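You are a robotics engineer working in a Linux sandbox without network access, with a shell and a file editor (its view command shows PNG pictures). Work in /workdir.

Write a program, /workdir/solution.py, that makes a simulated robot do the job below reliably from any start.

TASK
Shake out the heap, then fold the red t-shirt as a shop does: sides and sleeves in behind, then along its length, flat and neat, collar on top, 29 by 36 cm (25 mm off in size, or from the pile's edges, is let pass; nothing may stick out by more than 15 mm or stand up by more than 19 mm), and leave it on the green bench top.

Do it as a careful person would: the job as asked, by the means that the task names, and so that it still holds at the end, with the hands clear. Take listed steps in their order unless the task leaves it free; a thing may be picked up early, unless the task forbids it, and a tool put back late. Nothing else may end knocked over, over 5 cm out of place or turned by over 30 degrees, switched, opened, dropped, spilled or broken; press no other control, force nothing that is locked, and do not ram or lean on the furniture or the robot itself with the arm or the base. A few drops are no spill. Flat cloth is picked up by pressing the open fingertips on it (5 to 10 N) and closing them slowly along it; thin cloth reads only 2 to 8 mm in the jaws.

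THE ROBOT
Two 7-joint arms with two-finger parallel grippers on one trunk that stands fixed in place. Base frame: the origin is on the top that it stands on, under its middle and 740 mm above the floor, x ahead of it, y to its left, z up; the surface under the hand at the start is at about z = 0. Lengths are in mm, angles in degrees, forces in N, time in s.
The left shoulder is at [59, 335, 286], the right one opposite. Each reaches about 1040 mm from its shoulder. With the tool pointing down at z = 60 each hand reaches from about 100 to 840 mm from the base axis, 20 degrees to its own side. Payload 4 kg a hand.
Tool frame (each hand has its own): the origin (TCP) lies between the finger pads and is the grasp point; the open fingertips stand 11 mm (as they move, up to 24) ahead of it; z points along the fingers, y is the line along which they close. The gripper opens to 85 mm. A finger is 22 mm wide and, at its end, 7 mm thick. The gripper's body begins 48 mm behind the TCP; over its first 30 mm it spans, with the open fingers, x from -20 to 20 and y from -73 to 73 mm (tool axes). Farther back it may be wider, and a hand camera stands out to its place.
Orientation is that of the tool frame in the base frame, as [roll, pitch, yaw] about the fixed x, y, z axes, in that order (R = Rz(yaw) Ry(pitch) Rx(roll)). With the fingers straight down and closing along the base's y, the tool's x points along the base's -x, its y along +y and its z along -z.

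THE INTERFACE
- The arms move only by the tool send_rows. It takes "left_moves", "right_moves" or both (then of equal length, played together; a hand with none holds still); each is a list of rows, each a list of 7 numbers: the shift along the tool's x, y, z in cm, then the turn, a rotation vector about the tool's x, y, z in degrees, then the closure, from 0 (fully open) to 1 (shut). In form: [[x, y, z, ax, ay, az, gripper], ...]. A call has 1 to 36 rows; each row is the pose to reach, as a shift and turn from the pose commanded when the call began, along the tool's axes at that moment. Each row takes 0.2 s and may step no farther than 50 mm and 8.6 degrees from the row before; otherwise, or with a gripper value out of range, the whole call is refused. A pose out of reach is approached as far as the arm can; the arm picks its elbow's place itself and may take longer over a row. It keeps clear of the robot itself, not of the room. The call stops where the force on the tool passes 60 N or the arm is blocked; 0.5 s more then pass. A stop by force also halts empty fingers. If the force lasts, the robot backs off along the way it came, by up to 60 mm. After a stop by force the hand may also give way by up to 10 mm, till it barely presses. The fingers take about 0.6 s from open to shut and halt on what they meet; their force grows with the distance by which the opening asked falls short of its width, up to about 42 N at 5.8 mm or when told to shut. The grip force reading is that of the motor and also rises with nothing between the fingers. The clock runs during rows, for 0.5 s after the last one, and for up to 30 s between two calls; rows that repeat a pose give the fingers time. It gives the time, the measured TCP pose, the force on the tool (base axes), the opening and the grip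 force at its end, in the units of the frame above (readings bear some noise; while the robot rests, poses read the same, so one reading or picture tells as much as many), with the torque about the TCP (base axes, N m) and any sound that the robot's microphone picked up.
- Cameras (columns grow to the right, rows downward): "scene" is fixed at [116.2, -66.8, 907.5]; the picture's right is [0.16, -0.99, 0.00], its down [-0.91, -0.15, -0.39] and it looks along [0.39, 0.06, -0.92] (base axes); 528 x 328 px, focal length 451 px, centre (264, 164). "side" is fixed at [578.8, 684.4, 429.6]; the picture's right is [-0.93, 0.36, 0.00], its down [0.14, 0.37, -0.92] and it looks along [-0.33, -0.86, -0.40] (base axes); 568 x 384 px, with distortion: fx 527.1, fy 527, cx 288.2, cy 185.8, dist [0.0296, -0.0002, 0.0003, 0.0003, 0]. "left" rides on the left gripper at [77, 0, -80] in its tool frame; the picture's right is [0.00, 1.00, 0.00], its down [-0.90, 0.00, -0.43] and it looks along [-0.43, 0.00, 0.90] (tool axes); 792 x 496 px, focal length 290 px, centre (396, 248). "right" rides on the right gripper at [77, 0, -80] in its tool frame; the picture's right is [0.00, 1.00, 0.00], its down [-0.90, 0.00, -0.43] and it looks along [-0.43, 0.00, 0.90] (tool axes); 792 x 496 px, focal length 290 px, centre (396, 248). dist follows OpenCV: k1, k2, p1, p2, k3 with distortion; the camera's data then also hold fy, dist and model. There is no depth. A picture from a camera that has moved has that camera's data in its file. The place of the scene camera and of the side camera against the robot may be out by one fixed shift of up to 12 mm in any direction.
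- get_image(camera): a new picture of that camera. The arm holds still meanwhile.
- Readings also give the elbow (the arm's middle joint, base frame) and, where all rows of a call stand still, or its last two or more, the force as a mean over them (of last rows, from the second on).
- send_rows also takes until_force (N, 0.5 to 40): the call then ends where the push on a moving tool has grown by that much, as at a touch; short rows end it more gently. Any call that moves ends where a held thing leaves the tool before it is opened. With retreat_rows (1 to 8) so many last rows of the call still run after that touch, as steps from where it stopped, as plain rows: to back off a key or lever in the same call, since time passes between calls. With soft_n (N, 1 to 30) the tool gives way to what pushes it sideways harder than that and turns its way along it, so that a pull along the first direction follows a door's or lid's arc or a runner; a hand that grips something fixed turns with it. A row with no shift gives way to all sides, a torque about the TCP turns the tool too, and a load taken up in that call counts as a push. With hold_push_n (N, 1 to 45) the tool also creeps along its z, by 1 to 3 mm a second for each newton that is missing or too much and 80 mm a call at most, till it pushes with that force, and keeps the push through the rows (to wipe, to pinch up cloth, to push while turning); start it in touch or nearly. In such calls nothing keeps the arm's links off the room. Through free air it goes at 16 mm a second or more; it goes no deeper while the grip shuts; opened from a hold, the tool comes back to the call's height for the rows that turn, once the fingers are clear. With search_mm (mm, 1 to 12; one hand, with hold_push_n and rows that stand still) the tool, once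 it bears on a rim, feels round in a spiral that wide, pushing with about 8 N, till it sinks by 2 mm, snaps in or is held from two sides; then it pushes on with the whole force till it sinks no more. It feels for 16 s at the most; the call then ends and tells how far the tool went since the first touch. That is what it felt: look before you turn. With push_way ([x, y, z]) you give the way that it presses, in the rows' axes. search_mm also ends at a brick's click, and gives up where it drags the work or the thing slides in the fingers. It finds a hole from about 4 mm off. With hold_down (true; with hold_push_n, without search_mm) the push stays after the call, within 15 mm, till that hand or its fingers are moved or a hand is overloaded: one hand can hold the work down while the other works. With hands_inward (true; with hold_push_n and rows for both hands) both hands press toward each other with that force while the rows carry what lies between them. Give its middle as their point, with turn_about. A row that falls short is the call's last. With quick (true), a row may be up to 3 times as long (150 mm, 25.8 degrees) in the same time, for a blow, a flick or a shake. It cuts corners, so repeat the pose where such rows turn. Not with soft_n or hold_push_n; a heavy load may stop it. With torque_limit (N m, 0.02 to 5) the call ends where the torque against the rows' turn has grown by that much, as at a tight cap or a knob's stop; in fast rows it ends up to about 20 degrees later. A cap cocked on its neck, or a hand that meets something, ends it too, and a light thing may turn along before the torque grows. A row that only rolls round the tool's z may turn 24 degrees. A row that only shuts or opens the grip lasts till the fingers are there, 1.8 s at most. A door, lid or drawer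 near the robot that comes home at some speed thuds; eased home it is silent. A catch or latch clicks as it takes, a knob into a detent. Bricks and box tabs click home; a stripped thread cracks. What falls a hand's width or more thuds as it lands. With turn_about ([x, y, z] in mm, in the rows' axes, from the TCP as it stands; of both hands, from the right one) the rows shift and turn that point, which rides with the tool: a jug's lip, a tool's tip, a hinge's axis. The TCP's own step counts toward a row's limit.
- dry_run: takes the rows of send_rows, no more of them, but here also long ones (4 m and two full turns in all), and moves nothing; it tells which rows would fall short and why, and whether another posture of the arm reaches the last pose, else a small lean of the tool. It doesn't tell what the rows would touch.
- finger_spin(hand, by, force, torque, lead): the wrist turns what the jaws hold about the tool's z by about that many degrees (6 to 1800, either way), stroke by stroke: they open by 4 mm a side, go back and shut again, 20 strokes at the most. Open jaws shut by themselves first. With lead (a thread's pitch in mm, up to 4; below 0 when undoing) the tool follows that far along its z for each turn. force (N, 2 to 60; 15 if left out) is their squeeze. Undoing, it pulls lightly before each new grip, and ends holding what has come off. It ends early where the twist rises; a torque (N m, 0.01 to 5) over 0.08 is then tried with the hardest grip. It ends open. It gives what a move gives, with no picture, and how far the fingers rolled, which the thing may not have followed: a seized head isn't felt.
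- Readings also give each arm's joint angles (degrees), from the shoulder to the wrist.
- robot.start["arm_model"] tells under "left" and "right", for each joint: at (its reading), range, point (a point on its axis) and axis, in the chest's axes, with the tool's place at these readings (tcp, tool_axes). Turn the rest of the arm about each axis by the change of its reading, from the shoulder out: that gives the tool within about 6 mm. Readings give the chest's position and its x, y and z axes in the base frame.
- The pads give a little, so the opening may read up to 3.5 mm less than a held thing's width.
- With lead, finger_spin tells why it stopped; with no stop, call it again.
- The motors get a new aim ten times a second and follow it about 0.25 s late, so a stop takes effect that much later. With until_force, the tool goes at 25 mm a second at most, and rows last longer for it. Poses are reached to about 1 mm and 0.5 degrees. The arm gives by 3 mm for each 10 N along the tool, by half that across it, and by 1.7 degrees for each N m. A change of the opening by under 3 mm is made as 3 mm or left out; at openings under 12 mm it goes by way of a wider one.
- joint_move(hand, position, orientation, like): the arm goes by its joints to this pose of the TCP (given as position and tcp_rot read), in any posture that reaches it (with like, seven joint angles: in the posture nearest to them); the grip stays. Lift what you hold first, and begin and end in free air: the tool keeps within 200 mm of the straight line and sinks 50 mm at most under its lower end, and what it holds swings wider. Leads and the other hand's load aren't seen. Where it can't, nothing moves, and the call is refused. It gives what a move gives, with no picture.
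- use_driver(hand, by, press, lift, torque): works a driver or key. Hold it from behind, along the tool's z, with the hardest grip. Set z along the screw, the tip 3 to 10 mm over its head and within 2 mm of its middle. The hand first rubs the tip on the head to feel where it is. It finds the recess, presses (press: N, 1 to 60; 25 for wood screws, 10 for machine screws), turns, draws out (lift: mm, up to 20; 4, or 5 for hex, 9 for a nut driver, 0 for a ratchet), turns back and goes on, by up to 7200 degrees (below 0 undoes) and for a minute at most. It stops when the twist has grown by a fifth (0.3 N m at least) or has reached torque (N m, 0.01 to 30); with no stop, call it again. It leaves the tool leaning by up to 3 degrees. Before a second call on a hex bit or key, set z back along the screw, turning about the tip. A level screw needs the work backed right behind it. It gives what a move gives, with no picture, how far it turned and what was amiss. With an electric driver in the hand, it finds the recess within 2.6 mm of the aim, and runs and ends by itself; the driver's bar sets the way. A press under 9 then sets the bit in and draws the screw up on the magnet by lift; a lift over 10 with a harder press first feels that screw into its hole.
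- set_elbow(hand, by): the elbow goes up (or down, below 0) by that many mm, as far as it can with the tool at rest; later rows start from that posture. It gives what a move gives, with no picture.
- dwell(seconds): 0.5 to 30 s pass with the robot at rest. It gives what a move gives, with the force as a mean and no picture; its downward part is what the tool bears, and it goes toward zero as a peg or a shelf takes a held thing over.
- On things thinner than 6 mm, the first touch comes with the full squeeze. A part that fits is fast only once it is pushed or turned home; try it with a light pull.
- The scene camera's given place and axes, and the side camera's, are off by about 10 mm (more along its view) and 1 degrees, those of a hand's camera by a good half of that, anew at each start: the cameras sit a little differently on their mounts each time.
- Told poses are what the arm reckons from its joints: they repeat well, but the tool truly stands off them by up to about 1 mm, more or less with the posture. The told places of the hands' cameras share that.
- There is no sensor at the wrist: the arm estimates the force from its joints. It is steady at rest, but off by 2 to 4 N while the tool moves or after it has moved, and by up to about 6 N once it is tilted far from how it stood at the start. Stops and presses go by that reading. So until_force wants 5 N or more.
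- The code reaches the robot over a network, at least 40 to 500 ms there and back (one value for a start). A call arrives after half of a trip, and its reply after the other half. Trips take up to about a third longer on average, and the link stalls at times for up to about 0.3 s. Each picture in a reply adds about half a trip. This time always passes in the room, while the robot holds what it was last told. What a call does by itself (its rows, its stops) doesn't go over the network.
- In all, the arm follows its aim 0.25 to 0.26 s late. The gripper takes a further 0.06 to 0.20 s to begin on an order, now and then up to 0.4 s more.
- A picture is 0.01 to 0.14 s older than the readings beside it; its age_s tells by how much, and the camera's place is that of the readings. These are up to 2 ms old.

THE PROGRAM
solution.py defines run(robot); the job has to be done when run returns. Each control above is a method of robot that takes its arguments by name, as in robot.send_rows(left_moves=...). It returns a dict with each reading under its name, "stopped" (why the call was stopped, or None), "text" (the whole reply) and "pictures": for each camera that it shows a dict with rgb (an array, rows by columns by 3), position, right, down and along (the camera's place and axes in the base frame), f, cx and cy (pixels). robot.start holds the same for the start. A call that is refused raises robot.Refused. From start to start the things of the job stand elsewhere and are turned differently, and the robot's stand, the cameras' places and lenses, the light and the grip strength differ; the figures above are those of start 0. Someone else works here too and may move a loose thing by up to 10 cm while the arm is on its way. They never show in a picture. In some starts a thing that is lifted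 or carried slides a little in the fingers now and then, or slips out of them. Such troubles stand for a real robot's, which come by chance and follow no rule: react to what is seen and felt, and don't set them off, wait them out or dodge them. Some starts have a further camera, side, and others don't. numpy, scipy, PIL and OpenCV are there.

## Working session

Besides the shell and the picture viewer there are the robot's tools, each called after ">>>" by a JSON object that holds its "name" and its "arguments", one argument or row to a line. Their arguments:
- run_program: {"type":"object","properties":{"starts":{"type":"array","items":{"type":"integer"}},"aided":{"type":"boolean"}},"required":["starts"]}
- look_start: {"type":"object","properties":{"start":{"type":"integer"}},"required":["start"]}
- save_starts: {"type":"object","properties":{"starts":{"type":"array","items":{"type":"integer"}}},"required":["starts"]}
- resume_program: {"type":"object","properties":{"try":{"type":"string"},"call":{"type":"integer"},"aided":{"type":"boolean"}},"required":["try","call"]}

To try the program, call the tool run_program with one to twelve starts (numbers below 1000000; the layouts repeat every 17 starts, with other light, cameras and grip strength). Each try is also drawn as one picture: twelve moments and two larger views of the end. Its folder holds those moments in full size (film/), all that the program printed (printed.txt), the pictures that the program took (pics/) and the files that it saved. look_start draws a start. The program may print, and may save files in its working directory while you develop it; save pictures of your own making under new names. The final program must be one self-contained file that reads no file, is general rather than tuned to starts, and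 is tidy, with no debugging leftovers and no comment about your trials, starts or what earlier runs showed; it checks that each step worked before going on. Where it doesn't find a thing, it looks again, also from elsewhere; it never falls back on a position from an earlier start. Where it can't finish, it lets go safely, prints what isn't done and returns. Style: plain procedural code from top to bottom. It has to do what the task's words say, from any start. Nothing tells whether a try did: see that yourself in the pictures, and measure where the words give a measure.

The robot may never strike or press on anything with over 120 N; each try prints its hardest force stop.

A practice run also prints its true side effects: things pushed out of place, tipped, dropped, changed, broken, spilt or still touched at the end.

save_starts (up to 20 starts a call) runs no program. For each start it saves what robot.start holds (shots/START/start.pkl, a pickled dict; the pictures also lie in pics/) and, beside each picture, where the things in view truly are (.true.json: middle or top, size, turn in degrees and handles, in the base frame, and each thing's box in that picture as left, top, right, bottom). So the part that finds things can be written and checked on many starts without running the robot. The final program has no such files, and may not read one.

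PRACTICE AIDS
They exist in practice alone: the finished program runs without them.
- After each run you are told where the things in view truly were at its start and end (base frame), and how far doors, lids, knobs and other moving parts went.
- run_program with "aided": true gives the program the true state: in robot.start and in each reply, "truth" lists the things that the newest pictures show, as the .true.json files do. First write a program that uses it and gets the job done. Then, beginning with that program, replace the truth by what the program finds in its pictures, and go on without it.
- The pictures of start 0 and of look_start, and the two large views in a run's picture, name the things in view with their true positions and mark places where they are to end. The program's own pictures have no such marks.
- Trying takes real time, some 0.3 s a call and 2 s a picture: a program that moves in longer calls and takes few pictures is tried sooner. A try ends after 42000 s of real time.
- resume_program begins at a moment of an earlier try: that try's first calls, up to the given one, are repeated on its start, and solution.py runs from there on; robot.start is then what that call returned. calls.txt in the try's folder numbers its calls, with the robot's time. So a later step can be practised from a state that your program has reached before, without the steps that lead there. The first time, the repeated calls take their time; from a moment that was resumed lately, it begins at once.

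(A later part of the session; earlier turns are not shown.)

```bash
cd /workdir && cat dev/e3.py dev/t4.py dev/t3.py dev/rect.py dev/mont.py; ls runs/007_start9 runs/007_start9/pics; cat runs/007_start9/log.txt | cut -c1-220 | head -120
```

```text
import itertools


def tip(w):
    return 11 + 53 * (np.cos(np.arcsin((w / 2 - 5.1) / 57)) - 0.755)


def move(*ways, must=True, **options):
    rows = trace(ways, quick=options.get("quick", False))
    risk = rehearse([rows])[0]
    if risk > 0:
        log("risk", round(risk))
    if risk > 60:
        raise Trouble("risk")
    stop = play(rows, **options)
    if stop and must:
        raise Trouble(stop)


def look(*cs):
    for c in cs:
        if c in W["robot"].start["pictures"]:
            truth(W["robot"].get_image(camera=c))


def az(h, p):
    return heading(np.array(p[:2]) - W["shoulder"][h])


def corners():
    return np.array(truth()["own_corners"])


def pinch(spots, must=True):
    """spots: list of functions giving (place, way along which the jaws may close); returns hand per spot."""
    V = W["V"]
    for attempt in range(3):
        w = V["w"] if attempt == 0 else 70
        opts = []
        S = {h: f(attempt) for h, f in spots.items()}
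        for ks in itertools.product((0, 180, 90, -90), repeat=len(S)):
            ways = [{}, {}, {"rows": 2}]
            for (h, (p, y)), k in zip(S.items(), ks):
                ways[0][h] = pose(at(p, max(110, min(W["state"][h][2], 200))), az(h, p) + wrap(y + k - az(h, p)), w, (0, 0))
                ways[1][h] = pose(at(p, tip(w) + 18))
                ways[2][h] = pose(at(p, tip(w) + V["dz"] - attempt))
            opts.append((ways, sum(30 * (k % 180 != 0) for k in ks)))
        T = [trace(o[0]) for o in opts]
        risk = rehearse(T)
        k = int(np.argmin(risk * 10 + [len(t["left"]) + o[1] for t, o in zip(T, opts)]))
        log("pinch", {h: S[h][0].round().tolist() for h in S}, "attempt", attempt, "opt", k, risk[k].round())
        move(*opts[k][0])
        look(*S)
        up = {**{h: pose(at(S[h][0], 80)) for h in S}, "rows": 3}
        if V["push"]:
            move({**{h: pose(opening=w - .1) for h in S}, "rows": 2}, {**{h: pose(opening=0) for h in S}, "rows": V["n"]}, hold_push_n=V["push"] + 2 * attempt, must=False)
            move(up)
        else:
            move(*[{h: pose(at(S[h][0] + [0.2 * (j % 2), 0], tip(x) + V["dz"] - attempt), None, x) for h in S} for j, x in enumerate(np.linspace(w, 0, V["n"] + 1)[1:])],
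                 {**{h: pose(at(S[h][0], tip(0) + V["dz"] - attempt + .3)) for h in S}, "rows": 2}, up)
        look(*S)
        spots = {h: f for h, f in spots.items() if W["reply"][h + "_gripper_width"] < 1.0}
        if not spots:
            return
        move({**{h: pose(W["state"][h][:3] + [0, 0, 5], opening=70) for h in spots}, "rows": 2})
    raise Trouble("pinch")


def corner_spot(i, inward):
    def f(attempt):
        c = corners()[i]
        d = unit(inward - c[:2])
        return c[:2] + d * (W["V"]["in"] + 10 * attempt), heading(d) + (90 if W["V"]["along"] else 0)
    return f


def shoulder_spot(sg):
    C, n = corners()[:, :2], np.array(truth()["neck"][:2])
    a, d = C[min(W["idx"].values())], C[max(W["idx"].values())]
    u, v = n - a, d - a
    side = np.sign(u[0] * v[1] - u[1] * v[0])
    axis = heading(u) - side * np.degrees(np.arcsin(min(240 / np.linalg.norm(u), .6)))
    return lambda attempt: (n + direction(axis + 90) * sg * 170 - direction(axis) * (52 + 25 * attempt), axis + (90 if W["V"]["along"] else 0))


def pair(x, z, w, y0, turn=None):
    return {g: pose([x, y0 + s * w / 2, z], turn and s * turn) for g, s in (("left", 1), ("right", -1))}


def stretch(x, z, w, y0):
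    move({g: pose([x, y0 + s * w / 2, z], -s * 50) for g, s in (("left", 1), ("right", -1))}, must=False)
    f = lambda: W["reply"]["right_force"][1] - W["reply"]["left_force"][1]
    move({**pair(x, z, w + 30, y0), "rows": 1})
    f0 = f()
    w += 30
    for _ in range(12):
        w += 35
        move(pair(x, z, w, y0), must=False)
        log("STRETCH", w, round(f() - f0, 1), np.linalg.norm(corners()[W["idx"]["left"]] - corners()[W["idx"]["right"]]).round())
        if min(W["reply"][g + "_gripper_width"] for g in HANDS) < 1:
            raise Trouble("lost")
        if f() - f0 > 7:
            break
    return w - 35


def run(robot):
    W.update(robot=robot, reply=robot.start, state={})
    load_arms(robot.start)
    b = [t for t in robot.start["truth"] if "bench" in t["name"]][0]
    u, v, c = direction(b["yaw"]), direction(b["yaw"] - 90), np.array(b["top"][:2])
    W["bench"] = dict(along=u, back=v, wall=c @ v + 390, left=c @ u + 639, right=c @ u - 639)
    key = min([512.6, 427.3, 431, 520.5, 430, 428], key=lambda k: abs(k - robot.start["left_position"][0]))
    key = {512.6: 513, 427.3: 427, 520.5: 520}.get(key, key)
    W["V"] = V = {513: dict(w=60, dz=0, push=0, n=6, shake=1, last="hem", along=0),
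                  427: dict(w=60, dz=2, push=7, n=5, shake=0, last="sleeve", along=0),
                  431: dict(w=50, dz=2, push=7, n=3, shake=1, last="sleeve", along=1),
                  520: dict(w=40, dz=0, push=0, n=3, shake=0, last="hem", along=0),
                  430: dict(w=45, dz=-1, push=0, n=5, shake=1, last="sleeve", along=1),
                  428: dict(w=80, dz=0, push=0, n=6, shake=0, last="sleeve", along=1)}[key]
    V["in"] = 25 if V["along"] else 32
    log(V)
    try:
        work(robot, V)
    except (Trouble, robot.Refused) as e:
        log("ABORT", repr(e))
        look("scene", "side", "left", "right")


def work(robot, V):
    for h in HANDS:
        sync(h)
    y0 = max(-30, W["bench"]["right"] + 740)
    t = truth()
    c = np.array(t["centre"])
    park = {"left": [490, y0 + 350, 330], "right": [490, y0 - 350, 330]}
    move({"left": pose([max(c[0], 480), c[1], 250], az("left", c), 64, (0, 0)), "right": pose([520, -300, 230], 30, 64, (0, 0))})
    for h in HANDS:
        W["reply"] = robot.set_elbow(hand=h, by=100)
        log(h, W["reply"][h + "_joint angles"])
    h, o = "left", "right"
    z = t["top_z"] - 45
    move({h: pose(at(c, 200))}, {h: pose(at(c, z))}, {h: pose(at(c, z - 4), None, 0), "rows": 2}, {h: pose(at(c, z - 3)), "rows": 2}, {h: pose(at(c, 300))})
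    idx = W["idx"] = {}
    for k in range(2):
        sg = 1 if h == "left" else -1
        P = np.array([480, y0 + sg * 20, (780, 950)[k]])
        move({h: pose(P, az(h, P)), o: pose(park[o], None, 70)})
        if V["shake"]:
            move(*[{h: pose(P + [0, 0, d]), "speed": 600} for d in (-110, 0, -110, 0)], {h: pose(P), "rows": 2}, quick=True)
        look("side", o)
        i = int(corners()[:, 2].argmin())
        z = corners()[i, 2]
        log("lowest", i, z)
        Q = P + [0, 0, -z - 10]
        Q2 = Q + [0, sg * 320, -170]
        Q2[2] = max(Q2[2], 150)
        move({h: pose(Q)}, {h: pose(Q2)})
        look("side", o)
        pinch({o: corner_spot(i, Q2[:2])})
        idx[o] = i
        if k == 0:
            A, B = [480, y0 - sg * 110, 450], [480, y0 + sg * 170, 400]
            move({o: pose(A), h: pose(B)}, {h: pose(opening=70), "rows": 2}, {h: pose(park[h]), o: pose([480, y0 - sg * 80, 650])})
            h, o = o, h
    w = stretch(480, 540, 560, y0)
    look("scene", "side", "left", "right")
    move(pair(290, 470, w, y0), pair(340, 330, w, y0), pair(640, 40, w, y0, -62))
    let_go(y0)
    C, n = corners()[:, :2], np.array(truth()["neck"][:2])
    ends = [shoulder_spot(i) for i in (1, -1)]
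    if idx["left"] > 1 and idx["right"] > 1:
        ends = [corner_spot(i, np.array(truth()["centre"][:2])) for i in (0, 1)]
    ends.sort(key=lambda f: -f(0)[0][1])
    w = np.linalg.norm(ends[0](0)[0] - ends[1](0)[0])
    pinch(dict(zip(HANDS, ends)))
    w = min(w, 470) - 25
    m = (W["state"]["left"][:3] + W["state"]["right"][:3]) / 2
    move({g: pose(W["state"][g][:3] + [20, 0, 150]) for g in HANDS}, {g: pose([490, y0 + s * w / 2, 760], s * 20) for g, s in (("left", 1), ("right", -1))})
    move(*[{**pair(490, 760 + d, w, y0), "speed": 600} for d in (-110, 0, -110, 0)], {**pair(490, 760, w, y0), "rows": 2}, quick=True)
    look("scene", "side", "left", "right")
    move(pair(350, 660, w, y0), pair(300, 480, w, y0), pair(650, 120, w, y0, 70), pair(650, 40, w, y0))
    let_go(y0)
    for _ in range(2):
        W["reply"] = robot.dwell(seconds=1)
        report({"left_moves": []}, {}, 0)


def let_go(y0):
    P = {g: W["state"][g][:3] for g in HANDS}
    T = {"left": [440, y0 + 160, 480], "right": [440, y0 - 160, 480]}
    move({**{g: pose(P[g] + [0, 0, 5], None, 50) for g in HANDS}, "rows": 2}, {g: pose(P[g] + [-30, 0, 130], None, 85) for g in HANDS},
         {g: pose(T[g], 0) for g in HANDS})
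    look("scene", "side", "left", "right")
# kinematic exploration of the last fold for straight frames
import sys,os,itertools;sys.path.insert(0,'/workdir/dev')
from mock import *
os.chdir('/workdir/loc/t');m=load('/workdir/dev_solution.py');W=m.W;from kin import ik
pose,at,H=m.pose,m.at,m.HANDS
r=Robot(0,0);W.update(robot=r,reply=r.start,cast={},fix={});m.load_arms(r.start);m.survey();W['bench'].update(wall=638,left=440,right=-838)
m.move({h:pose([450,-40+m.SIDE[h]*220,430],0) for h in H});m.raise_elbows()
def lean(h,p,yaw,extra):
    t=m.tilt_for(h,p[None])[0];d=m.direction(yaw+90);return d*(t@d+extra)-t
for c in (1,-1):
  for v0 in (130,170,210,250):
    out=[]
    for u0 in (-200,-130,-60,0,60):
        plans=[];tags=[]
        for near,ks,ps,rel in itertools.product(H,itertools.product((0,180),repeat=2),((0,0),(12,0),(12,12),(0,12)),((0,0),(12,12))):
            ways=[{} for _ in range(5)]
            for h,k,p,q in zip((near,m.OTHER[near]),ks,ps,rel):
                b=v0+(28 if h==near else 262);P=np.array([b,u0+c*295,2.]);Q=np.array([b,u0-c*295,15.]);az=m.azimuth(h,(P+Q)/2);yaw=az+m.wrap(k-az);sg=1 if k==0 else -1
                L=lean(h,P,yaw,sg*p)
                ways[0][h]=pose(P+[0,0,110],yaw,40,L);ways[1][h]=pose(P);ways[2][h]=pose((P+Q)/2+[0,0,270],None,0,(0,0));ways[3][h]=pose(Q,lean=(0,q));ways[4][h]=pose(Q+[0,0,80])
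            plans.append(ways);tags.append((near[0],ks,ps,rel))
        risk=m.rehearse([m.trace(p) for p in plans]);k=risk.argmin();out.append(f'{risk[k]:3.0f} {tags[k][0]}{tags[k][1]}{tags[k][2]}{tags[k][3][0]}'.replace(', ',',').ljust(26))
    print(c,v0,*out)
import sys,os;sys.path.insert(0,'/workdir/dev')
from mock import *
os.makedirs('/workdir/loc/t',exist_ok=True);os.chdir('/workdir/loc/t');os.system('rm -f *')
np.set_printoptions(precision=1,suppress=True,linewidth=200)
ims=[]
for n in map(int,sys.argv[1:]):
    m=load('/workdir/dev_solution.py');r=Robot(n,0);W=m.W
    real=pickle.load(open(f'/workdir/shots/{n}/start.pkl','rb'))['pictures']
    W.update(robot=r,reply=r.start,cast={},fix={});m.load_arms(r.start);t=time.time()
    try:P=m.survey()
    except Exception as e:print(n,repr(e),r.ev);continue
    b=W['bench'];print(n,'angle %.2f wall %.1f left %.1f right %.0f front %.0f'%(b['angle']-(r.b['yaw']-90),b['wall']-r.wall,b['left']-r.end,b['right']-r.end+1278,b['front']-r.wall+780),'clock',round(r.clock),'comp',round(r.comp,1),r.ev)
    for h,p in zip(('left','right'),P[-2:]):
        _,R,_,_=fk(r.M[h],r.q[h]);d,E=r.err[h];E=R@E@R.T;true={**p,'position':p['position']+R@d,**{a:E@p[a] for a in('right','down','along')}}
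        px=np.array([[x,y] for x in(150,396,650) for y in(50,250)],float);T=m.to_bench(true,px,np.zeros(6))[0]
        print('  ',h,np.linalg.norm(m.to_bench(p,px,np.zeros(6))[0]-T,axis=1),np.linalg.norm(m.to_bench(p,px)[0]-T,axis=1),r.q[h])
    im=m.topview(P);im[W['room']<0]//=3;ims.append(cv2.resize(im[::-1,::-1,::-1],None,fx=.4,fy=.4))
ims+=[ims[0]*0]*(-len(ims)%3);cv2.imwrite('/workdir/v/a.png',np.vstack([np.hstack(ims[i:i+3]) for i in range(0,len(ims),3)]))
import sys,json,cv2,numpy as np,glob
def load(f):
    c=json.load(open(f.replace('.png','.json')));c={k:np.array(v) if isinstance(v,list) else v for k,v in c.items()};c['rgb']=cv2.imread(f)[:,:,::-1];return c
def rect(c,x0=50,x1=750,y0=-500,y1=450,s=1,z=2):
    X,Y=np.meshgrid(np.arange(x1,x0,-s),np.arange(y1,y0,-s),indexing='ij');d=np.stack([X,Y,X*0+z],-1)-c['position'];w=np.maximum(d@c['along'],1)
    im=cv2.remap(np.ascontiguousarray(c['rgb']),np.float32(c['cx']+c['f']*(d@c['right'])/w-.5),np.float32(c['cy']+c['f']*(d@c['down'])/w-.5),cv2.INTER_CUBIC)
    for x in range(-1000,1000,100):
        cv2.putText(im,str(x),(0,int((x1-x)/s)),0,.35,(255,255,255));cv2.putText(im,str(x),(int((y1-x)/s),10),0,.35,(255,255,255))
        for y in range(-1000,1000,100):cv2.circle(im,(int((y1-y)/s),int((x1-x)/s)),1,(255,255,255))
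    return im
if __name__=='__main__':
    I=[rect(load(f)) for f in sys.argv[2:]];I+=[I[0]*0]*(len(I)%2)
    cv2.imwrite(sys.argv[1],np.vstack([np.hstack(I[i:i+2]) for i in range(0,len(I),2)])[:,:,::-1])
import sys,cv2,numpy as np
out,cols,w=sys.argv[1],int(sys.argv[2]),int(sys.argv[3]);I=[]
for f in sys.argv[4:]:
    im=cv2.imread(f);h=int(w*.64);im=cv2.resize(im,(w,h),interpolation=cv2.INTER_AREA);cv2.putText(im,f.replace('runs/','').replace('start','').replace('pics/','')[:-4],(2,12),0,.45,(255,255,255));I.append(im)
I+=[I[0]*0]*(-len(I)%cols);cv2.imwrite(out,np.vstack([np.hstack(I[i:i+cols]) for i in range(0,len(I),cols)]))
runs/007_start9:
calls.txt
film
film.png
log.txt
pics
printed.txt
solution.py

runs/007_start9/pics:
000_left.json
000_left.png
000_right.json
000_right.png
000_scene.json
000_scene.png
000_side.json
000_side.png
010_side.json
010_side.png
011_right.json
011_right.png
013_side.json
013_side.png
014_right.json
014_right.png
017_right.json
017_right.png
019_right.json
019_right.png
025_side.json
025_side.png
026_left.json
026_left.png
028_side.json
028_side.png
029_left.json
029_left.png
032_left.json
032_left.png
034_left.json
034_left.png
041_scene.json
041_scene.png
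042_side.json
042_side.png
043_left.json
043_left.png
044_right.json
044_right.png
048_scene.json
048_scene.png
049_side.json
049_side.png
050_left.json
050_left.png
051_right.json
051_right.png
054_left.json
054_left.png
055_right.json
055_right.png
057_left.json
057_left.png
058_right.json
058_right.png
062_left.json
062_left.png
063_right.json
063_right.png
065_left.json
065_left.png
066_right.json
066_right.png
070_left.json
070_left.png
071_right.json
071_right.png
074_left.json
074_left.png
075_right.json
075_right.png
077_scene.json
077_scene.png
078_side.json
078_side.png
079_left.json
079_left.png
080_right.json
080_right.png
{'w': 45, 'dz': -1, 'push': 0, 'n': 5, 'shake': 1, 'last': 'sleeve', 'along': 1, 'in': 25}
#work:393 rows 21 clock 5.0 dt 5.0 real -0 miss 1  
    l [480.3, 194.5, 249.9] F [-3.1, -1.1, -1.2] w 64.7 q [14, 21, -6, 91, 2, 68, 1]
    r [520.0, -300.4, 230.3] F [1.6, 0.0, 0.7] w 65.3 q [-16, 28, -30, 89, 15, 67, 13]
    T [[511, 216, 5], [411, 174, 2], [481, 333, 12], [496, 145, 1]] [305, 212, 4] 0.12 144.0
left [13.7, 21.2, -5.6, 91.1, 2.2, 67.8, 0.9]
right [-10.0, 26.1, -20.1, 89.2, 9.5, 66.3, 18.0]
#work:399 rows 14 clock 10.5 dt 5.5 real 144 miss 1  
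    l [418.0, 194.7, 300.0] F [-1.2, 1.4, -1.6] w 8.3 q [15, 11, -7, 95, 2, 74, -1]
    T [[518, 230, 66], [435, 273, 37], [469, 337, 15], [501, 144, 1]] [304, 210, 4] 0.12 322.0
#work:404 rows 12 clock 14.0 dt 3.5 real 175 miss 1  
    l [479.7, -9.5, 780.4] F [-3.0, 0.6, -1.6] w 8.1 q [30, 8, -14, 35, 5, 77, -2]
    r [489.8, -380.3, 330.0] F [-0.3, 0.2, 0.4] w 71.2 q [-20, 18, -19, 82, 6, 81, 32]
    T [[593, -38, 595], [555, 43, 533], [490, 7, 353], [506, -107, 443]] [487, -29, 444] 0.08 817.0
#work:406 rows 6 clock 16.0 dt 2.0 real 105 miss 1 {'quick': True} 
    l [479.9, -9.5, 779.4] F [-3.2, 0.0, -1.0] w 8.1 q [29, 8, -14, 35, 5, 77, -2]
    T [[574, -30, 585], [558, 41, 531], [516, -1, 349], [475, -100, 428]] [491, -35, 441] 0.08 816.0
lowest 2 349.0
#work:414 rows 16 clock 20.1 dt 4.1 real 165 miss 1  
    l [479.5, 310.6, 250.1] F [-1.8, -0.1, -2.2] w 8.1 q [-3, 18, -8, 95, 2, 66, 34]
    T [[545, 318, 2], [496, 309, 2], [415, 99, 1], [477, 56, 5]] [437, 114, 25] 0.14 272.0
pinch {'right': [422.0, 123.0]} attempt 0 opt 1 0.0
#pinch:308 rows 18 clock 25.1 dt 5.0 real 209 miss 11  
    r [424.7, 126.5, 30.2] F [-0.1, 1.8, 14.7] w 47.3 q [45, 54, -12, 75, 12, 51, -77]
    T [[544, 315, 2], [496, 309, 2], [417, 105, 0], [479, 58, 1]] [439, 118, 12] 0.13 273.0
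#pinch:315 rows 10 clock 29.1 dt 4.0 real 245 miss 10  
    r [420.6, 119.8, 70.5] F [0.9, 0.5, 0.8] w 5.2 q [44, 50, -14, 75, 12, 56, -77]
    T [[544, 315, 2], [496, 309, 2], [414, 99, 1], [465, 71, 8]] [438, 113, 24] 0.14 273.0
#work:420 rows 18 clock 34.5 dt 5.4 real 198 miss 4  
    l [490.4, 319.2, 329.8] F [-2.3, 0.8, -0.4] w 70.5 q [-4, 17, -7, 82, 2, 81, 36]
    r [477.0, -108.8, 651.5] F [-0.9, -0.1, -1.2] w 5.2 q [20, 11, -13, 36, 6, 101, -47]
    T [[528, -154, 142], [510, -169, 154], [439, -129, 534], [526, -149, 593]] [574, -149, 496] 0.08 654.0
#work:404 rows 10 clock 37.8 dt 3.3 real 118 miss 3  
    r [477.4, -47.8, 950.7] F [-0.7, -0.1, -2.0] w 5.2 q [19, 2, -17, 35, 3, 55, -1]
    T [[552, -78, 485], [529, -73, 460], [479, -64, 863], [551, -75, 962]] [593, -61, 850] 0.08 992.0
#work:406 rows 6 clock 40.1 dt 2.3 real 72 miss 4 {'quick': True} 
    r [477.5, -47.6, 950.5] F [2.3, 0.3, -1.5] w 5.2 q [19, 2, -17, 35, 4, 56, -2]
    T [[506, -46, 475], [430, 73, 261], [548, -51, 456], [547, -72, 950]] [580, -53, 837] 0.08 988.0
lowest 1 261.0
#work:414 rows 15 clock 44.8 dt 4.7 real 140 miss 4  
    r [477.0, -368.0, 511.0] F [-0.5, 1.3, -1.0] w 4.7 q [-9, 10, -4, 59, 1, 101, 38]
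    T [[498, -356, 4], [411, -53, 2], [588, -319, 13], [523, -388, 440]] [548, -303, 336] 0.2 508.0
pinch {'left': [416.0, -77.0]} attempt 0 opt 0 0.0
#pinch:308 rows 16 clock 48.7 dt 3.9 real 122 miss 4  
    l [417.5, -79.8, 23.9] F [-1.8, 2.3, 7.9] w 45.5 q [47, 50, -3, 85, 3, 45, -63]
    T [[498, -356, 5], [413, -54, 1], [588, -319, 13], [523, -388, 440]] [550, -304, 336] 0.2 508.0
#pinch:315 rows 10 clock 53.2 dt 4.5 real 150 miss 1  
    l [416.7, -78.2, 80.5] F [-1.3, 1.1, -0.5] w 3.9 q [47, 45, -3, 84, 3, 52, -63]
    T [[495, -356, 7], [413, -76, 53], [588, -319, 12], [523, -388, 440]] [550, -305, 336] 0.2 508.0
#stretch:347 rows 13 clock 56.5 dt 3.3 real 131 miss 4  
    l [480.4, 250.8, 540.0] F [-2.0, -0.1, -2.8] w 3.9 q [2, 9, -11, 55, 2, 100, 38]
    r [477.4, -307.3, 542.2] F [-0.2, -0.3, 0.6] w 4.7 q [-4, 8, -9, 56, 1, 101, 46]
    T [[527, 59, 173], [488, 254, 511], [514, -6, 77], [523, -318, 474]] [555, -242, 367] 0.24 541.0
#stretch:349 rows 1 clock 58.0 dt 1.5 real 71 miss 5  
    l [479.8, 265.0, 539.4] F [-1.7, 0.1, -1.9] w 3.9 q [1, 9, -10, 56, 2, 100, 40]
    r [476.5, -323.8, 542.8] F [-0.4, 1.6, 0.0] w 4.7 q [-5, 8, -8, 56, 2, 101, 48]
    T [[525, 54, 178], [488, 269, 510], [506, -6, 88], [520, -337, 474]] [547, -258, 366] 0.22 541.0
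#stretch:354 rows 1 clock 58.9 dt 0.9 real 42 miss 5  
    l [479.7, 282.1, 539.3] F [-1.8, -1.3, -2.4] w 3.9 q [-1, 8, -9, 56, 2, 100, 42]
    r [475.9, -341.1, 543.1] F [-1.0, 1.7, 0.1] w 4.7 q [-7, 8, -7, 56, 1, 101, 50]
    T [[516, 50, 191], [488, 286, 510], [484, -4, 101], [519, -355, 474]] [538, -271, 365] 0.19 540.0
STRETCH 625 1.5 501.0
#stretch:354 rows 1 clock 59.8 dt 0.9 real 39 miss 5  
    l [479.7, 299.7, 539.1] F [-1.7, -2.4, -2.1] w 3.9 q [-3, 8, -8, 57, 1, 100, 45]
    r [476.2, -357.8, 542.2] F [0.2, 4.0, 0.5] w 4.7 q [-9, 7, -6, 57, 1, 101, 53]
    T [[524, 47, 208], [488, 304, 510], [473, 1, 117], [519, -372, 473]] [529, -283, 364] 0.19 540.0
STRETCH 660 4.9 496.0
#stretch:354 rows 1 clock 60.6 dt 0.8 real 29 miss 6  
    l [479.9, 315.5, 540.1] F [-2.4, -5.7, -2.1] w 3.9 q [-4, 8, -8, 57, 1, 100, 47]
    r [476.0, -373.6, 542.2] F [-0.2, 6.7, -0.5] w 4.7 q [-10, 8, -5, 56, 1, 101, 55]
    T [[521, 43, 229], [489, 319, 511], [476, 10, 140], [517, -388, 472]] [527, -292, 367] 0.18 540.0
STRETCH 695 10.9 483.0
#work:424 rows 19 clock 65.4 dt 4.8 real 181 miss 4  
    l [640.6, 298.2, 39.1] F [-1.3, -2.8, -1.0] w 3.9 q [-1, 53, -8, 75, 8, 52, 53]
    r [639.9, -363.9, 41.3] F [0.1, 3.6, 2.4] w 4.7 q [-8, 53, -8, 75, 9, 52, 59]
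    T [[415, 58, 2], [644, 301, 7], [270, -21, 2], [640, -361, 1]] [541, -235, 4] 0.45 43.0
#let_go:448 rows 14 clock 69.5 dt 4.1 real 81 miss 3  
    l [440.5, 130.0, 479.7] F [-2.0, 0.7, -0.2] w 85.3 q [26, 13, -3, 60, 0, 100, -28]
    r [441.1, -192.4, 478.4] F [0.2, 0.8, 0.6] w 85.3 q [17, 10, -4, 64, 1, 101, -20]
    T [[415, 58, 2], [568, 308, 3], [270, -21, 2], [616, -367, 1]] [534, -230, 3] 0.4 51.0
pinch {'left': [671.0, -116.0], 'right': [357.0, -248.0]} attempt 0 opt 4 0.0
#pinch:308 rows 27 clock 76.1 dt 6.6 real 21 miss 6  
    l [672.1, -116.7, 25.9] F [-2.6, 0.8, 5.0] w 45.5 q [30, 73, -24, 35, 25, 64, 113]
    r [358.2, -253.1, 21.6] F [-0.4, -0.4, 6.0] w 45.5 q [13, 34, -2, 132, 6, 14, 2]
    T [[415, 58, 2], [568, 308, 3], [270, -21, 2], [616, -367, 1]] [534, -230, 3] 0.4 51.0
#pinch:315 rows 10 clock 80.3 dt 4.2 real 19 miss 5  
    l [671.4, -116.0, 80.5] F [-2.6, 1.4, -0.6] w 0.0 q [30, 69, -24, 34, 25, 68, 113]
    r [358.2, -252.9, 79.2] F [-0.3, 0.9, 0.2] w 0.0 q [11, 24, -4, 130, 5, 26, 3]
    T [[415, 58, 2], [568, 308, 3], [270, -21, 2], [616, -367, 1]] [534, -230, 3] 0.4 51.0
#pinch:321 rows 2 clock 81.5 dt 1.2 real 8 miss 5  
    l [671.0, -116.7, 85.8] F [-2.2, 0.4, -1.1] w 69.9 q [30, 68, -24, 35, 24, 68, 113]
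    r [357.9, -252.9, 84.1] F [0.2, 0.4, 0.5] w 69.9 q [11, 23, -5, 130, 4, 28, 4]
    T [[415, 58, 2], [568, 308, 3], [270, -21, 2], [616, -367, 1]] [534, -230, 3] 0.4 51.0
pinch {'left': [661.0, -93.0], 'right': [347.0, -225.0]} attempt 1 opt 4 0.0
#pinch:308 rows 5 clock 83.2 dt 1.7 real 5 miss 6  
    l [661.7, -93.7, 19.6] F [-3.4, 1.0, 6.5] w 70.7 q [29, 74, -23, 35, 24, 68, 114]
    r [348.1, -230.0, 15.8] F [-1.9, 0.3, 10.4] w 70.7 q [17, 35, -2, 133, 6, 12, -3]
    T [[415, 58, 2], [568, 308, 3], [270, -21, 2], [616, -367, 1]] [534, -230, 3] 0.4 51.0
#pinch:315 rows 10 clock 86.0 dt 2.8 real 12 miss 5  
    l [660.9, -93.2, 79.1] F [-2.1, 1.2, -2.1] w 0.0 q [29, 69, -24, 34, 24, 72, 114]
    r [348.2, -229.8, 79.0] F [0.3, 1.6, 1.8] w 0.0 q [16, 24, -4, 130, 5, 26, -2]
    T [[415, 58, 2], [568, 308, 3], [270, -21, 2], [616, -367, 1]] [534, -230, 3] 0.4 51.0
#pinch:321 rows 2 clock 87.2 dt 1.2 real 6 miss 5  
    l [661.3, -93.8, 85.3] F [-1.4, 0.4, 0.5] w 69.9 q [29, 68, -24, 35, 24, 72, 114]
    r [347.9, -229.7, 84.1] F [0.5, 0.9, 1.2] w 69.9 q [16, 23, -4, 130, 5, 27, -2]
    T [[415, 58, 2], [568, 308, 3], [270, -21, 2], [616, -367, 1]] [534, -230, 3] 0.4 51.0
pinch {'left': [651.0, -70.0], 'right': [338.0, -202.0]} attempt 2 opt 4 0.0
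#pinch:308 rows 5 clock 89.7 dt 2.5 real 8 miss 5  
    l [651.9, -71.0, 17.3] F [-2.0, 1.2, 4.4] w 70.5 q [28, 74, -23, 34, 24, 72, 115]
    r [338.5, -206.8, 14.8] F [-3.9, 0.4, 16.1] w 73.6 q [22, 35, -2, 133, 6, 12, -8]
    T [[415, 58, 2], [568, 308, 3], [270, -21, 2], [616, -367, 1]] [534, -230, 3] 0.4 51.0
#pinch:315 rows 10 clock 92.9 dt 3.2 real 15 miss 5  
    l [651.1, -70.0, 79.3] F [-1.8, 1.8, 0.2] w 0.0 q [28, 68, -24, 35, 23, 76, 116]
    r [338.0, -206.7, 78.7] F [-0.3, -0.6, 1.3] w 0.0 q [20, 24, -5, 131, 5, 26, -6]
    T [[415, 58, 2], [568, 308, 3], [270, -21, 2], [616, -367, 1]] [534, -230, 3] 0.4 51.0
#pinch:321 rows 2 clock 94.8 dt 1.9 real 10 miss 5  
    l [651.2, -70.5, 85.1] F [-1.0, 0.0, -1.0] w 69.9 q [28, 68, -24, 35, 23, 76, 116]
    r [337.9, -206.6, 84.5] F [0.2, -0.1, 2.4] w 70.5 q [20, 23, -5, 130, 5, 27, -6]
    T [[415, 58, 2], [568, 308, 3], [270, -21, 2], [616, -367, 1]] [534, -230, 3] 0.4 51.0
ABORT Trouble('pinch')
```

View /workdir/runs/007_start9/film.png

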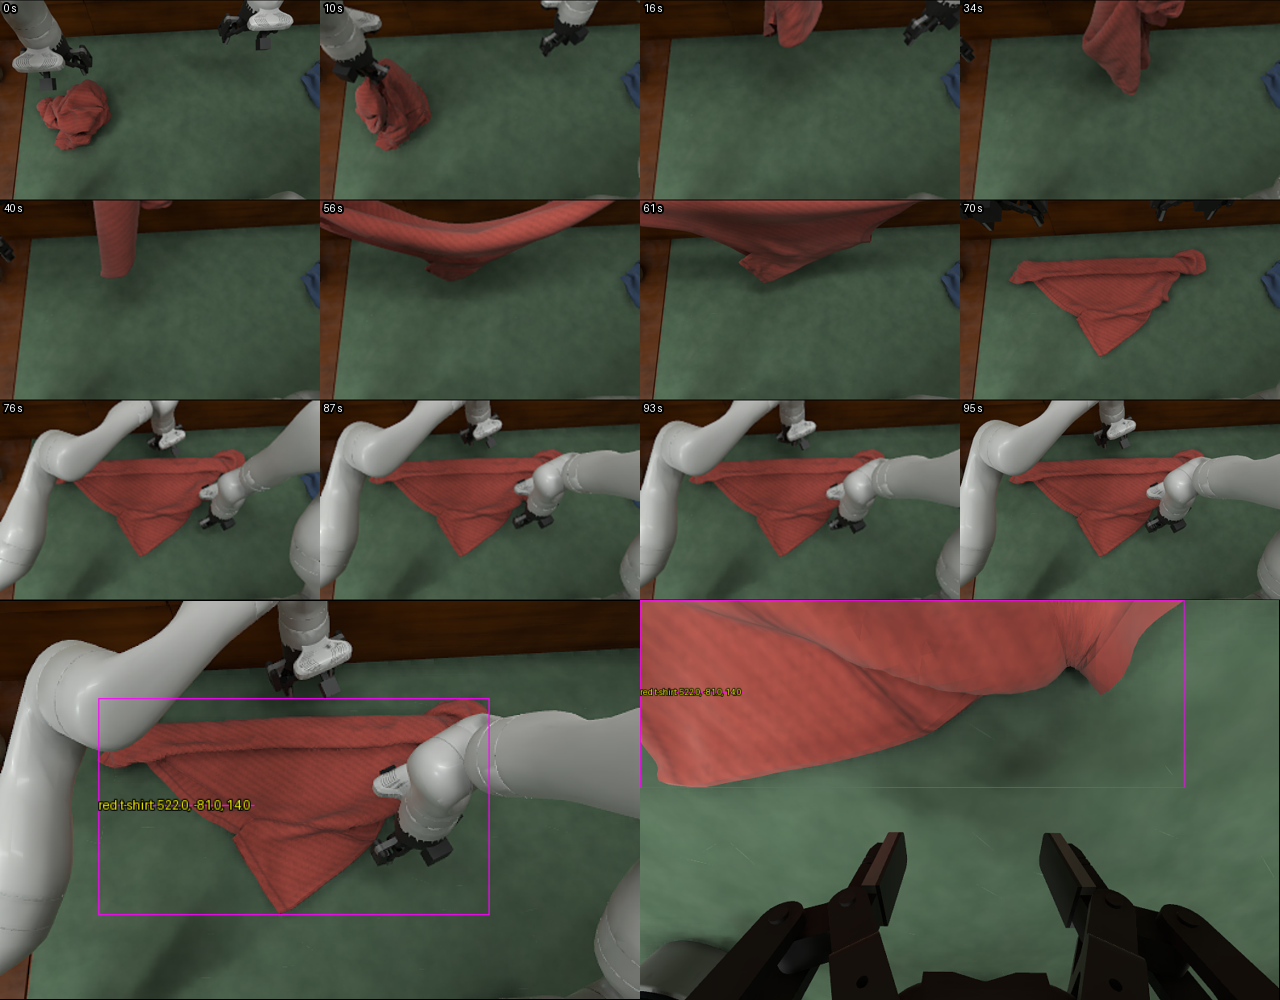

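```bash
cd /workdir && cat dev/cloth.py | cut -c1-260 | head -150
```

```text
import numpy as np,cv2
from scipy.spatial import Delaunay
from jit import *
f4=lambda a:np.ascontiguousarray(np.c_[a,np.zeros(len(a))],np.float32)
@jit
def boxes(x:V,v:V,el:I,k:int,n:int,lo:V,hi:V,vm:float,dt:float,pad:float):
    for e in range(n):
        a=1e9;b=-1e9
        for j in range(k):
            i=el[e*k+j];p=x[i];q=p+(v[i]-vm)*dt
            a=min(a,min(p,q));b=max(b,max(p,q))
        lo[e]=a-pad;hi[e]=b+pad
@jit
def sweep(lo:V,hi:V,kl:F,kh:F,ids:I,n:int,ne:int,nt:int,el:I,rest:V,out:I,cap:int):
    m=0
    for a in range(n):
        la=lo[a];ha=hi[a];top=kh[a];ia=ids[a]
        for b in range(a+1,n):
            if kl[b]>top:break
            if anylt(min(ha-lo[b],hi[b]-la),0.0):continue
            ib=ids[b];p=ia;q=ib
            if ne>0:
                i0=el[p*2];i1=el[p*2+1];j0=el[q*2];j1=el[q*2+1]
                if i0==j0 or i0==j1 or i1==j0 or i1==j1:continue
                i2=j0;i3=j1
            else:
                if p<nt:p=ib;q=ia
                if p<nt or q>=nt:continue
                i0=p-nt;i1=el[q*3];i2=el[q*3+1];i3=el[q*3+2]
                if i0==i1 or i0==i2 or i0==i3:continue
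            if m<cap:
                out[m*4]=i0;out[m*4+1]=i1;out[m*4+2]=i2;out[m*4+3]=i3;m+=1
    return m
@jit
def narrow(x:V,v:V,gh:I,c:I,n:int,ee:int,ci:I,cw:V,cn:V,m:int,cap:int,h:float,dt:float):
    for k in range(n):
        i0=c[k*4];i1=c[k*4+1];i2=c[k*4+2];i3=c[k*4+3]
        if ee>0:
            d1=x[i1]-x[i0];d2=x[i3]-x[i2];r=x[i0]-x[i2]
            a=dot(d1,d1);e=dot(d2,d2);b=dot(d1,d2);f=dot(d2,r);g=dot(d1,r);den=a*e-b*b+1.0
            s=(b*f-g*e)/den
            if s<-0.05 or s>1.05:continue
            t=(a*f-b*g)/den
            if t<-0.05 or t>1.05:continue
            s=min(max(s,0.0),1.0);t=min(max((b*s+f)/e,0.0),1.0);s=min(max((b*t-g)/a,0.0),1.0)
            w0=1.0-s;w1=s;w2=t-1.0;w3=-t;nn=r+d1*s-d2*t
        else:
            d1=x[i2]-x[i1];d2=x[i3]-x[i1];r=x[i0]-x[i1]
            a=dot(d1,d1);e=dot(d2,d2);b=dot(d1,d2);f=dot(d2,r);g=dot(d1,r);den=a*e-b*b+0.001
            s=(g*e-b*f)/den;t=(a*f-b*g)/den
            if min(min(s,t),1.0-s-t)<-0.25:continue
            if s<0.0:s=0.0;t=min(max(f/e,0.0),1.0)
            elif t<0.0:t=0.0;s=min(max(g/a,0.0),1.0)
            elif s+t>1.0:t=min(max((f-g-b+a)/(a+e-b-b),0.0),1.0);s=1.0-t
            w0=1.0;w1=s+t-1.0;w2=-s;w3=-t;nn=r-d1*s-d2*t
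        dd=sqrt(dot(nn,nn)+1e-9);nn=nn/dd
        vr=dot(nn,v[i0]*w0+v[i1]*w1+v[i2]*w2+v[i3]*w3)
        if dd+min(vr,0.0)*dt*1.5>h+1.5:continue
        if m<cap:
            ci[m*4]=i0;ci[m*4+1]=i1;ci[m*4+2]=i2;ci[m*4+3]=i3
            cw[m*4]=w0;cw[m*4+1]=w1;cw[m*4+2]=w2;cw[m*4+3]=w3;cn[m]=nn;m+=1
    return m
@jit
def untangle(x:V,lo:V,hi:V,kl:F,kh:F,ids:I,n:int,nt:int,T:I,ed:I,eo:I,gh:I,G:V):
    m=0
    for a in range(n):
        la=lo[a];ha=hi[a];top=kh[a];ia=ids[a]
        for b in range(a+1,n):
            if kl[b]>top:break
            if anylt(min(ha-lo[b],hi[b]-la),0.0):continue
            p=ia;q=ids[b]
            if p<nt:p=q;q=ia
            if p<nt or q>=nt:continue
            p-=nt;i0=ed[p*2];i1=ed[p*2+1];j0=T[q*3];j1=T[q*3+1];j2=T[q*3+2]
            if i0==j0 or i0==j1 or i0==j2 or i1==j0 or i1==j1 or i1==j2:continue
            d1=x[j1]-x[j0];d2=x[j2]-x[j0];nn=cross(d1,d2);r=x[i0]-x[j0];E=x[i1]-x[i0];en=dot(E,nn)
            t=-dot(r,nn)/(en+1e-9)
            if t<0.0 or t>1.0:continue
            r=r+E*t;k=dot(nn,nn)+1e-9;s=dot(cross(r,d2),nn)/k;u=dot(cross(d1,r),nn)/k
            if min(min(s,u),1.0-s-u)<0.0:continue
            m+=1;gh[i0]=4;gh[i1]=4;gh[j0]=4;gh[j1]=4;gh[j2]=4;g=0.0
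            for j in range(2):
                if eo[p*2+j]>=0:
                    o=x[eo[p*2+j]]-x[i0];M=cross(E,o);R=cross(nn,M);R=R/sqrt(dot(R,R)+1e-9)
                    if dot(cross(E,R),M)<0.0:R=-R
                    g+=R-nn*dot(E,R)/(en+1e-9)
            g=g/sqrt(dot(g,g)+1.0)
            G[i0]+=g*(1.0-t);G[i1]+=g*t;G[j0]-=g*(1.0-s-u);G[j1]-=g*s;G[j2]-=g*u
    return m
@jit
def sub(x:V,v:V,xp:V,w:V,nr:V,n:int,ed:I,el:F,ne:int,be:I,bw:V,nb:int,ci:I,cw:V,cn:V,nc:int,pl:V,pd:F,npl:int,sp:V,sv:V,sr:F,si:I,ns:int,steps:int,dt:float,h:float,muc:float,mut:float,comp:float,drag:float,damp:float):
    for it in range(steps):
        for i in range(n):
            u=v[i];xp[i]=x[i]
            if w[i]>0.0:
                un=dot(u,nr[i])
                u=u*(1.0-damp*dt)+vec(0,0,-9810)*dt-nr[i]*un*min((abs(un)+300.0)*drag*dt,0.5)
            x[i]=x[i]+u*dt
        for k in range(nb):
            i0=be[k*4];i1=be[k*4+1];i2=be[k*4+2];i3=be[k*4+3]
            b=bw[k*2];w0=lane(b,0);w1=lane(b,1);w2=lane(b,2);w3=lane(b,3)
            d=(x[i0]*w0+x[i1]*w1+x[i2]*w2+x[i3]*w3)*bw[k*2+1]
            d=d+(d-(xp[i0]*w0+xp[i1]*w1+xp[i2]*w2+xp[i3]*w3)*bw[k*2+1])*20.0
            x[i0]-=d*w0*w[i0];x[i1]-=d*w1*w[i1];x[i2]-=d*w2*w[i2];x[i3]-=d*w3*w[i3]
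        for k in range(ne):
            i0=ed[k*2];i1=ed[k*2+1];d=x[i1]-x[i0];w0=w[i0];w1=w[i1]
            e=1.0-el[k]*rsqrt(dot(d,d)+1e-6)
            d=d*(max(e,0.0)+min(e,0.0)*comp)/(w0+w1+1e-6)
            x[i0]+=d*w0;x[i1]-=d*w1
        for k in range(nc):
            i0=ci[k*4];i1=ci[k*4+1];i2=ci[k*4+2];i3=ci[k*4+3]
            w0=cw[k*4];w1=cw[k*4+1];w2=cw[k*4+2];w3=cw[k*4+3];nn=cn[k]
            r=x[i0]*w0+x[i1]*w1+x[i2]*w2+x[i3]*w3;e=h-dot(r,nn)
            if e>0.0:
                d=r-(xp[i0]*w0+xp[i1]*w1+xp[i2]*w2+xp[i3]*w3);un=dot(d,nn)
                e=min(e,max(max(-un,0.0)+0.05,e-h*0.4))
                d=d-nn*un
                d=(nn*e-d*min(1.0,muc*e*rsqrt(dot(d,d)+1e-12)))/(w0*w0*w[i0]+w1*w1*w[i1]+w2*w2*w[i2]+w3*w3*w[i3]+0.05)
                x[i0]+=d*w0*w[i0];x[i1]+=d*w1*w[i1];x[i2]+=d*w2*w[i2];x[i3]+=d*w3*w[i3]
        for k in range(ns):
            i=si[k*2];j=si[k*2+1];d=x[i]-sp[j]-sv[j]*dt*tofloat(it);e=sqrt(dot(d,d)+1e-6)
            if e<sr[j]:x[i]+=d*min(sr[j]-e,1.0)/e*w[i]
        for i in range(n):
            p=x[i]
            if w[i]>0.0:
                for k in range(npl):
                    nn=pl[k];e=pd[k]-dot(p,nn)
                    if e>0.0:
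                        d=p-xp[i];d=d-nn*dot(d,nn)
                        p=p+nn*e-d*min(1.0,mut*e*rsqrt(dot(d,d)+1e-12))
                x[i]=p
            v[i]=(p-xp[i])/dt
@jit
def near(x:V,n:int,sp:V,sr:F,m:int,out:I,cap:int,pad:float):
    c=0
    for j in range(m):
        p=sp[j];r=sr[j]+pad;r=r*r
        for i in range(n):
            d=x[i]-p
            if dot(d,d)<r and c<cap:out[c*2]=i;out[c*2+1]=j;c+=1
    return c
@jit
def normals(x:V,n:int,t:I,nt:int,nr:V):
    for i in range(n):nr[i]=0.0
    for k in range(nt):
        a=t[k*3];b=t[k*3+1];c=t[k*3+2];d=cross(x[b]-x[a],x[c]-x[a]);nr[a]+=d;nr[b]+=d;nr[c]+=d
    for i in range(n):nr[i]=nr[i]/sqrt(dot(nr[i],nr[i])+1.0)
@jit
def raster(p:V,col:V,t:I,nt:int,img:V,zb:F,W:int,H:int):
    for k in range(nt):
```

```bash
cd /workdir && for s in 0 2 5 9 11 12; do echo == $s; ls runs/007_start$s/pics | grep png | tr '\n' ' '; echo; grep -A3 "let_go" runs/007_start$s/log.txt | cut -c1-150; tail -1 runs/007_start$s/log.txt; done; ls runs/004_start0/pics | grep png | tr '\n' ' '; cat runs/007_start9/pics/050_left.json | head -c 600
```

```text
== 0
000_left.png 000_right.png 000_scene.png 000_side.png 010_side.png 011_right.png 013_side.png 015_right.png 017_right.png 020_right.png 025_side.png 026_left.png 030_side.png 031_left.png 033_left.png 036_left.png 041_scene.png 042_side.png 043_left.png 044_right.png 
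ABORT Trouble('lost')
== 2
000_left.png 000_right.png 000_scene.png 000_side.png 008_side.png 009_right.png 012_side.png 013_right.png 015_right.png 019_right.png 023_side.png 024_left.png 027_side.png 028_left.png 031_left.png 035_left.png 040_scene.png 041_side.png 042_left.png 043_right.png 
ABORT Trouble('lost')
== 5
000_left.png 000_right.png 000_scene.png 000_side.png 008_side.png 009_right.png 012_side.png 013_right.png 016_right.png 018_right.png 022_side.png 023_left.png 026_side.png 027_left.png 029_left.png 032_left.png 043_scene.png 044_side.png 045_left.png 046_right.png 
ABORT Trouble('lost')
== 9
000_left.png 000_right.png 000_scene.png 000_side.png 010_side.png 011_right.png 013_side.png 014_right.png 017_right.png 019_right.png 025_side.png 026_left.png 028_side.png 029_left.png 032_left.png 034_left.png 041_scene.png 042_side.png 043_left.png 044_right.png 048_scene.png 049_side.png 050_left.png 051_right.png 054_left.png 055_right.png 057_left.png 058_right.png 062_left.png 063_right.png 065_left.png 066_right.png 070_left.png 071_right.png 074_left.png 075_right.png 077_scene.png 078_side.png 079_left.png 080_right.png 
#let_go:448 rows 14 clock 69.5 dt 4.1 real 81 miss 3  
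    l [440.5, 130.0, 479.7] F [-2.0, 0.7, -0.2] w 85.3 q [26, 13, -3, 60, 0, 100, -28]
    r [441.1, -192.4, 478.4] F [0.2, 0.8, 0.6] w 85.3 q [17, 10, -4, 64, 1, 101, -20]
    T [[415, 58, 2], [568, 308, 3], [270, -21, 2], [616, -367, 1]] [534, -230, 3] 0.4 51.0
ABORT Trouble('pinch')
== 11
000_left.png 000_right.png 000_scene.png 000_side.png 010_side.png 011_right.png 013_side.png 014_right.png 017_right.png 020_right.png 025_side.png 026_left.png 029_side.png 030_left.png 032_left.png 036_left.png 042_scene.png 043_side.png 044_left.png 045_right.png 049_scene.png 050_side.png 051_left.png 052_right.png 054_left.png 055_right.png 059_left.png 060_right.png 063_right.png 067_right.png 070_right.png 074_right.png 076_scene.png 077_side.png 078_left.png 079_right.png 
#let_go:448 rows 14 clock 72.5 dt 4.1 real 73 miss 5  
    l [438.6, 130.4, 474.9] F [1.3, 2.2, -0.2] w 85.0 q [27, 13, 0, 62, 0, 100, -28]
    r [442.7, -191.0, 479.4] F [-0.5, 0.6, 0.3] w 85.0 q [27, 10, 9, 64, -1, 100, -19]
    T [[393, 144, 2], [593, 308, 1], [234, 8, 1], [656, -292, 1]] [461, -294, 2] 0.56 57.0
ABORT Trouble('pinch')
== 12
000_left.png 000_right.png 000_scene.png 000_side.png 008_side.png 009_right.png 012_side.png 013_right.png 016_right.png 020_right.png 024_side.png 025_left.png 028_side.png 029_left.png 032_left.png 036_left.png 041_scene.png 042_side.png 043_left.png 044_right.png 
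ABORT Trouble('lost')
000_left.png 000_right.png 000_scene.png 000_side.png 002_left.png 003_right.png 005_left.png {"position": [510.7, 134.0, 566.2], "right": [-0.0058, -0.9985, 0.0542], "down": [-0.9407, 0.0238, 0.3385], "along": [-0.3393, -0.0491, -0.9394], "f": 289.5, "cx": 396.0, "cy": 248.0, "age_s": 0.046}
```

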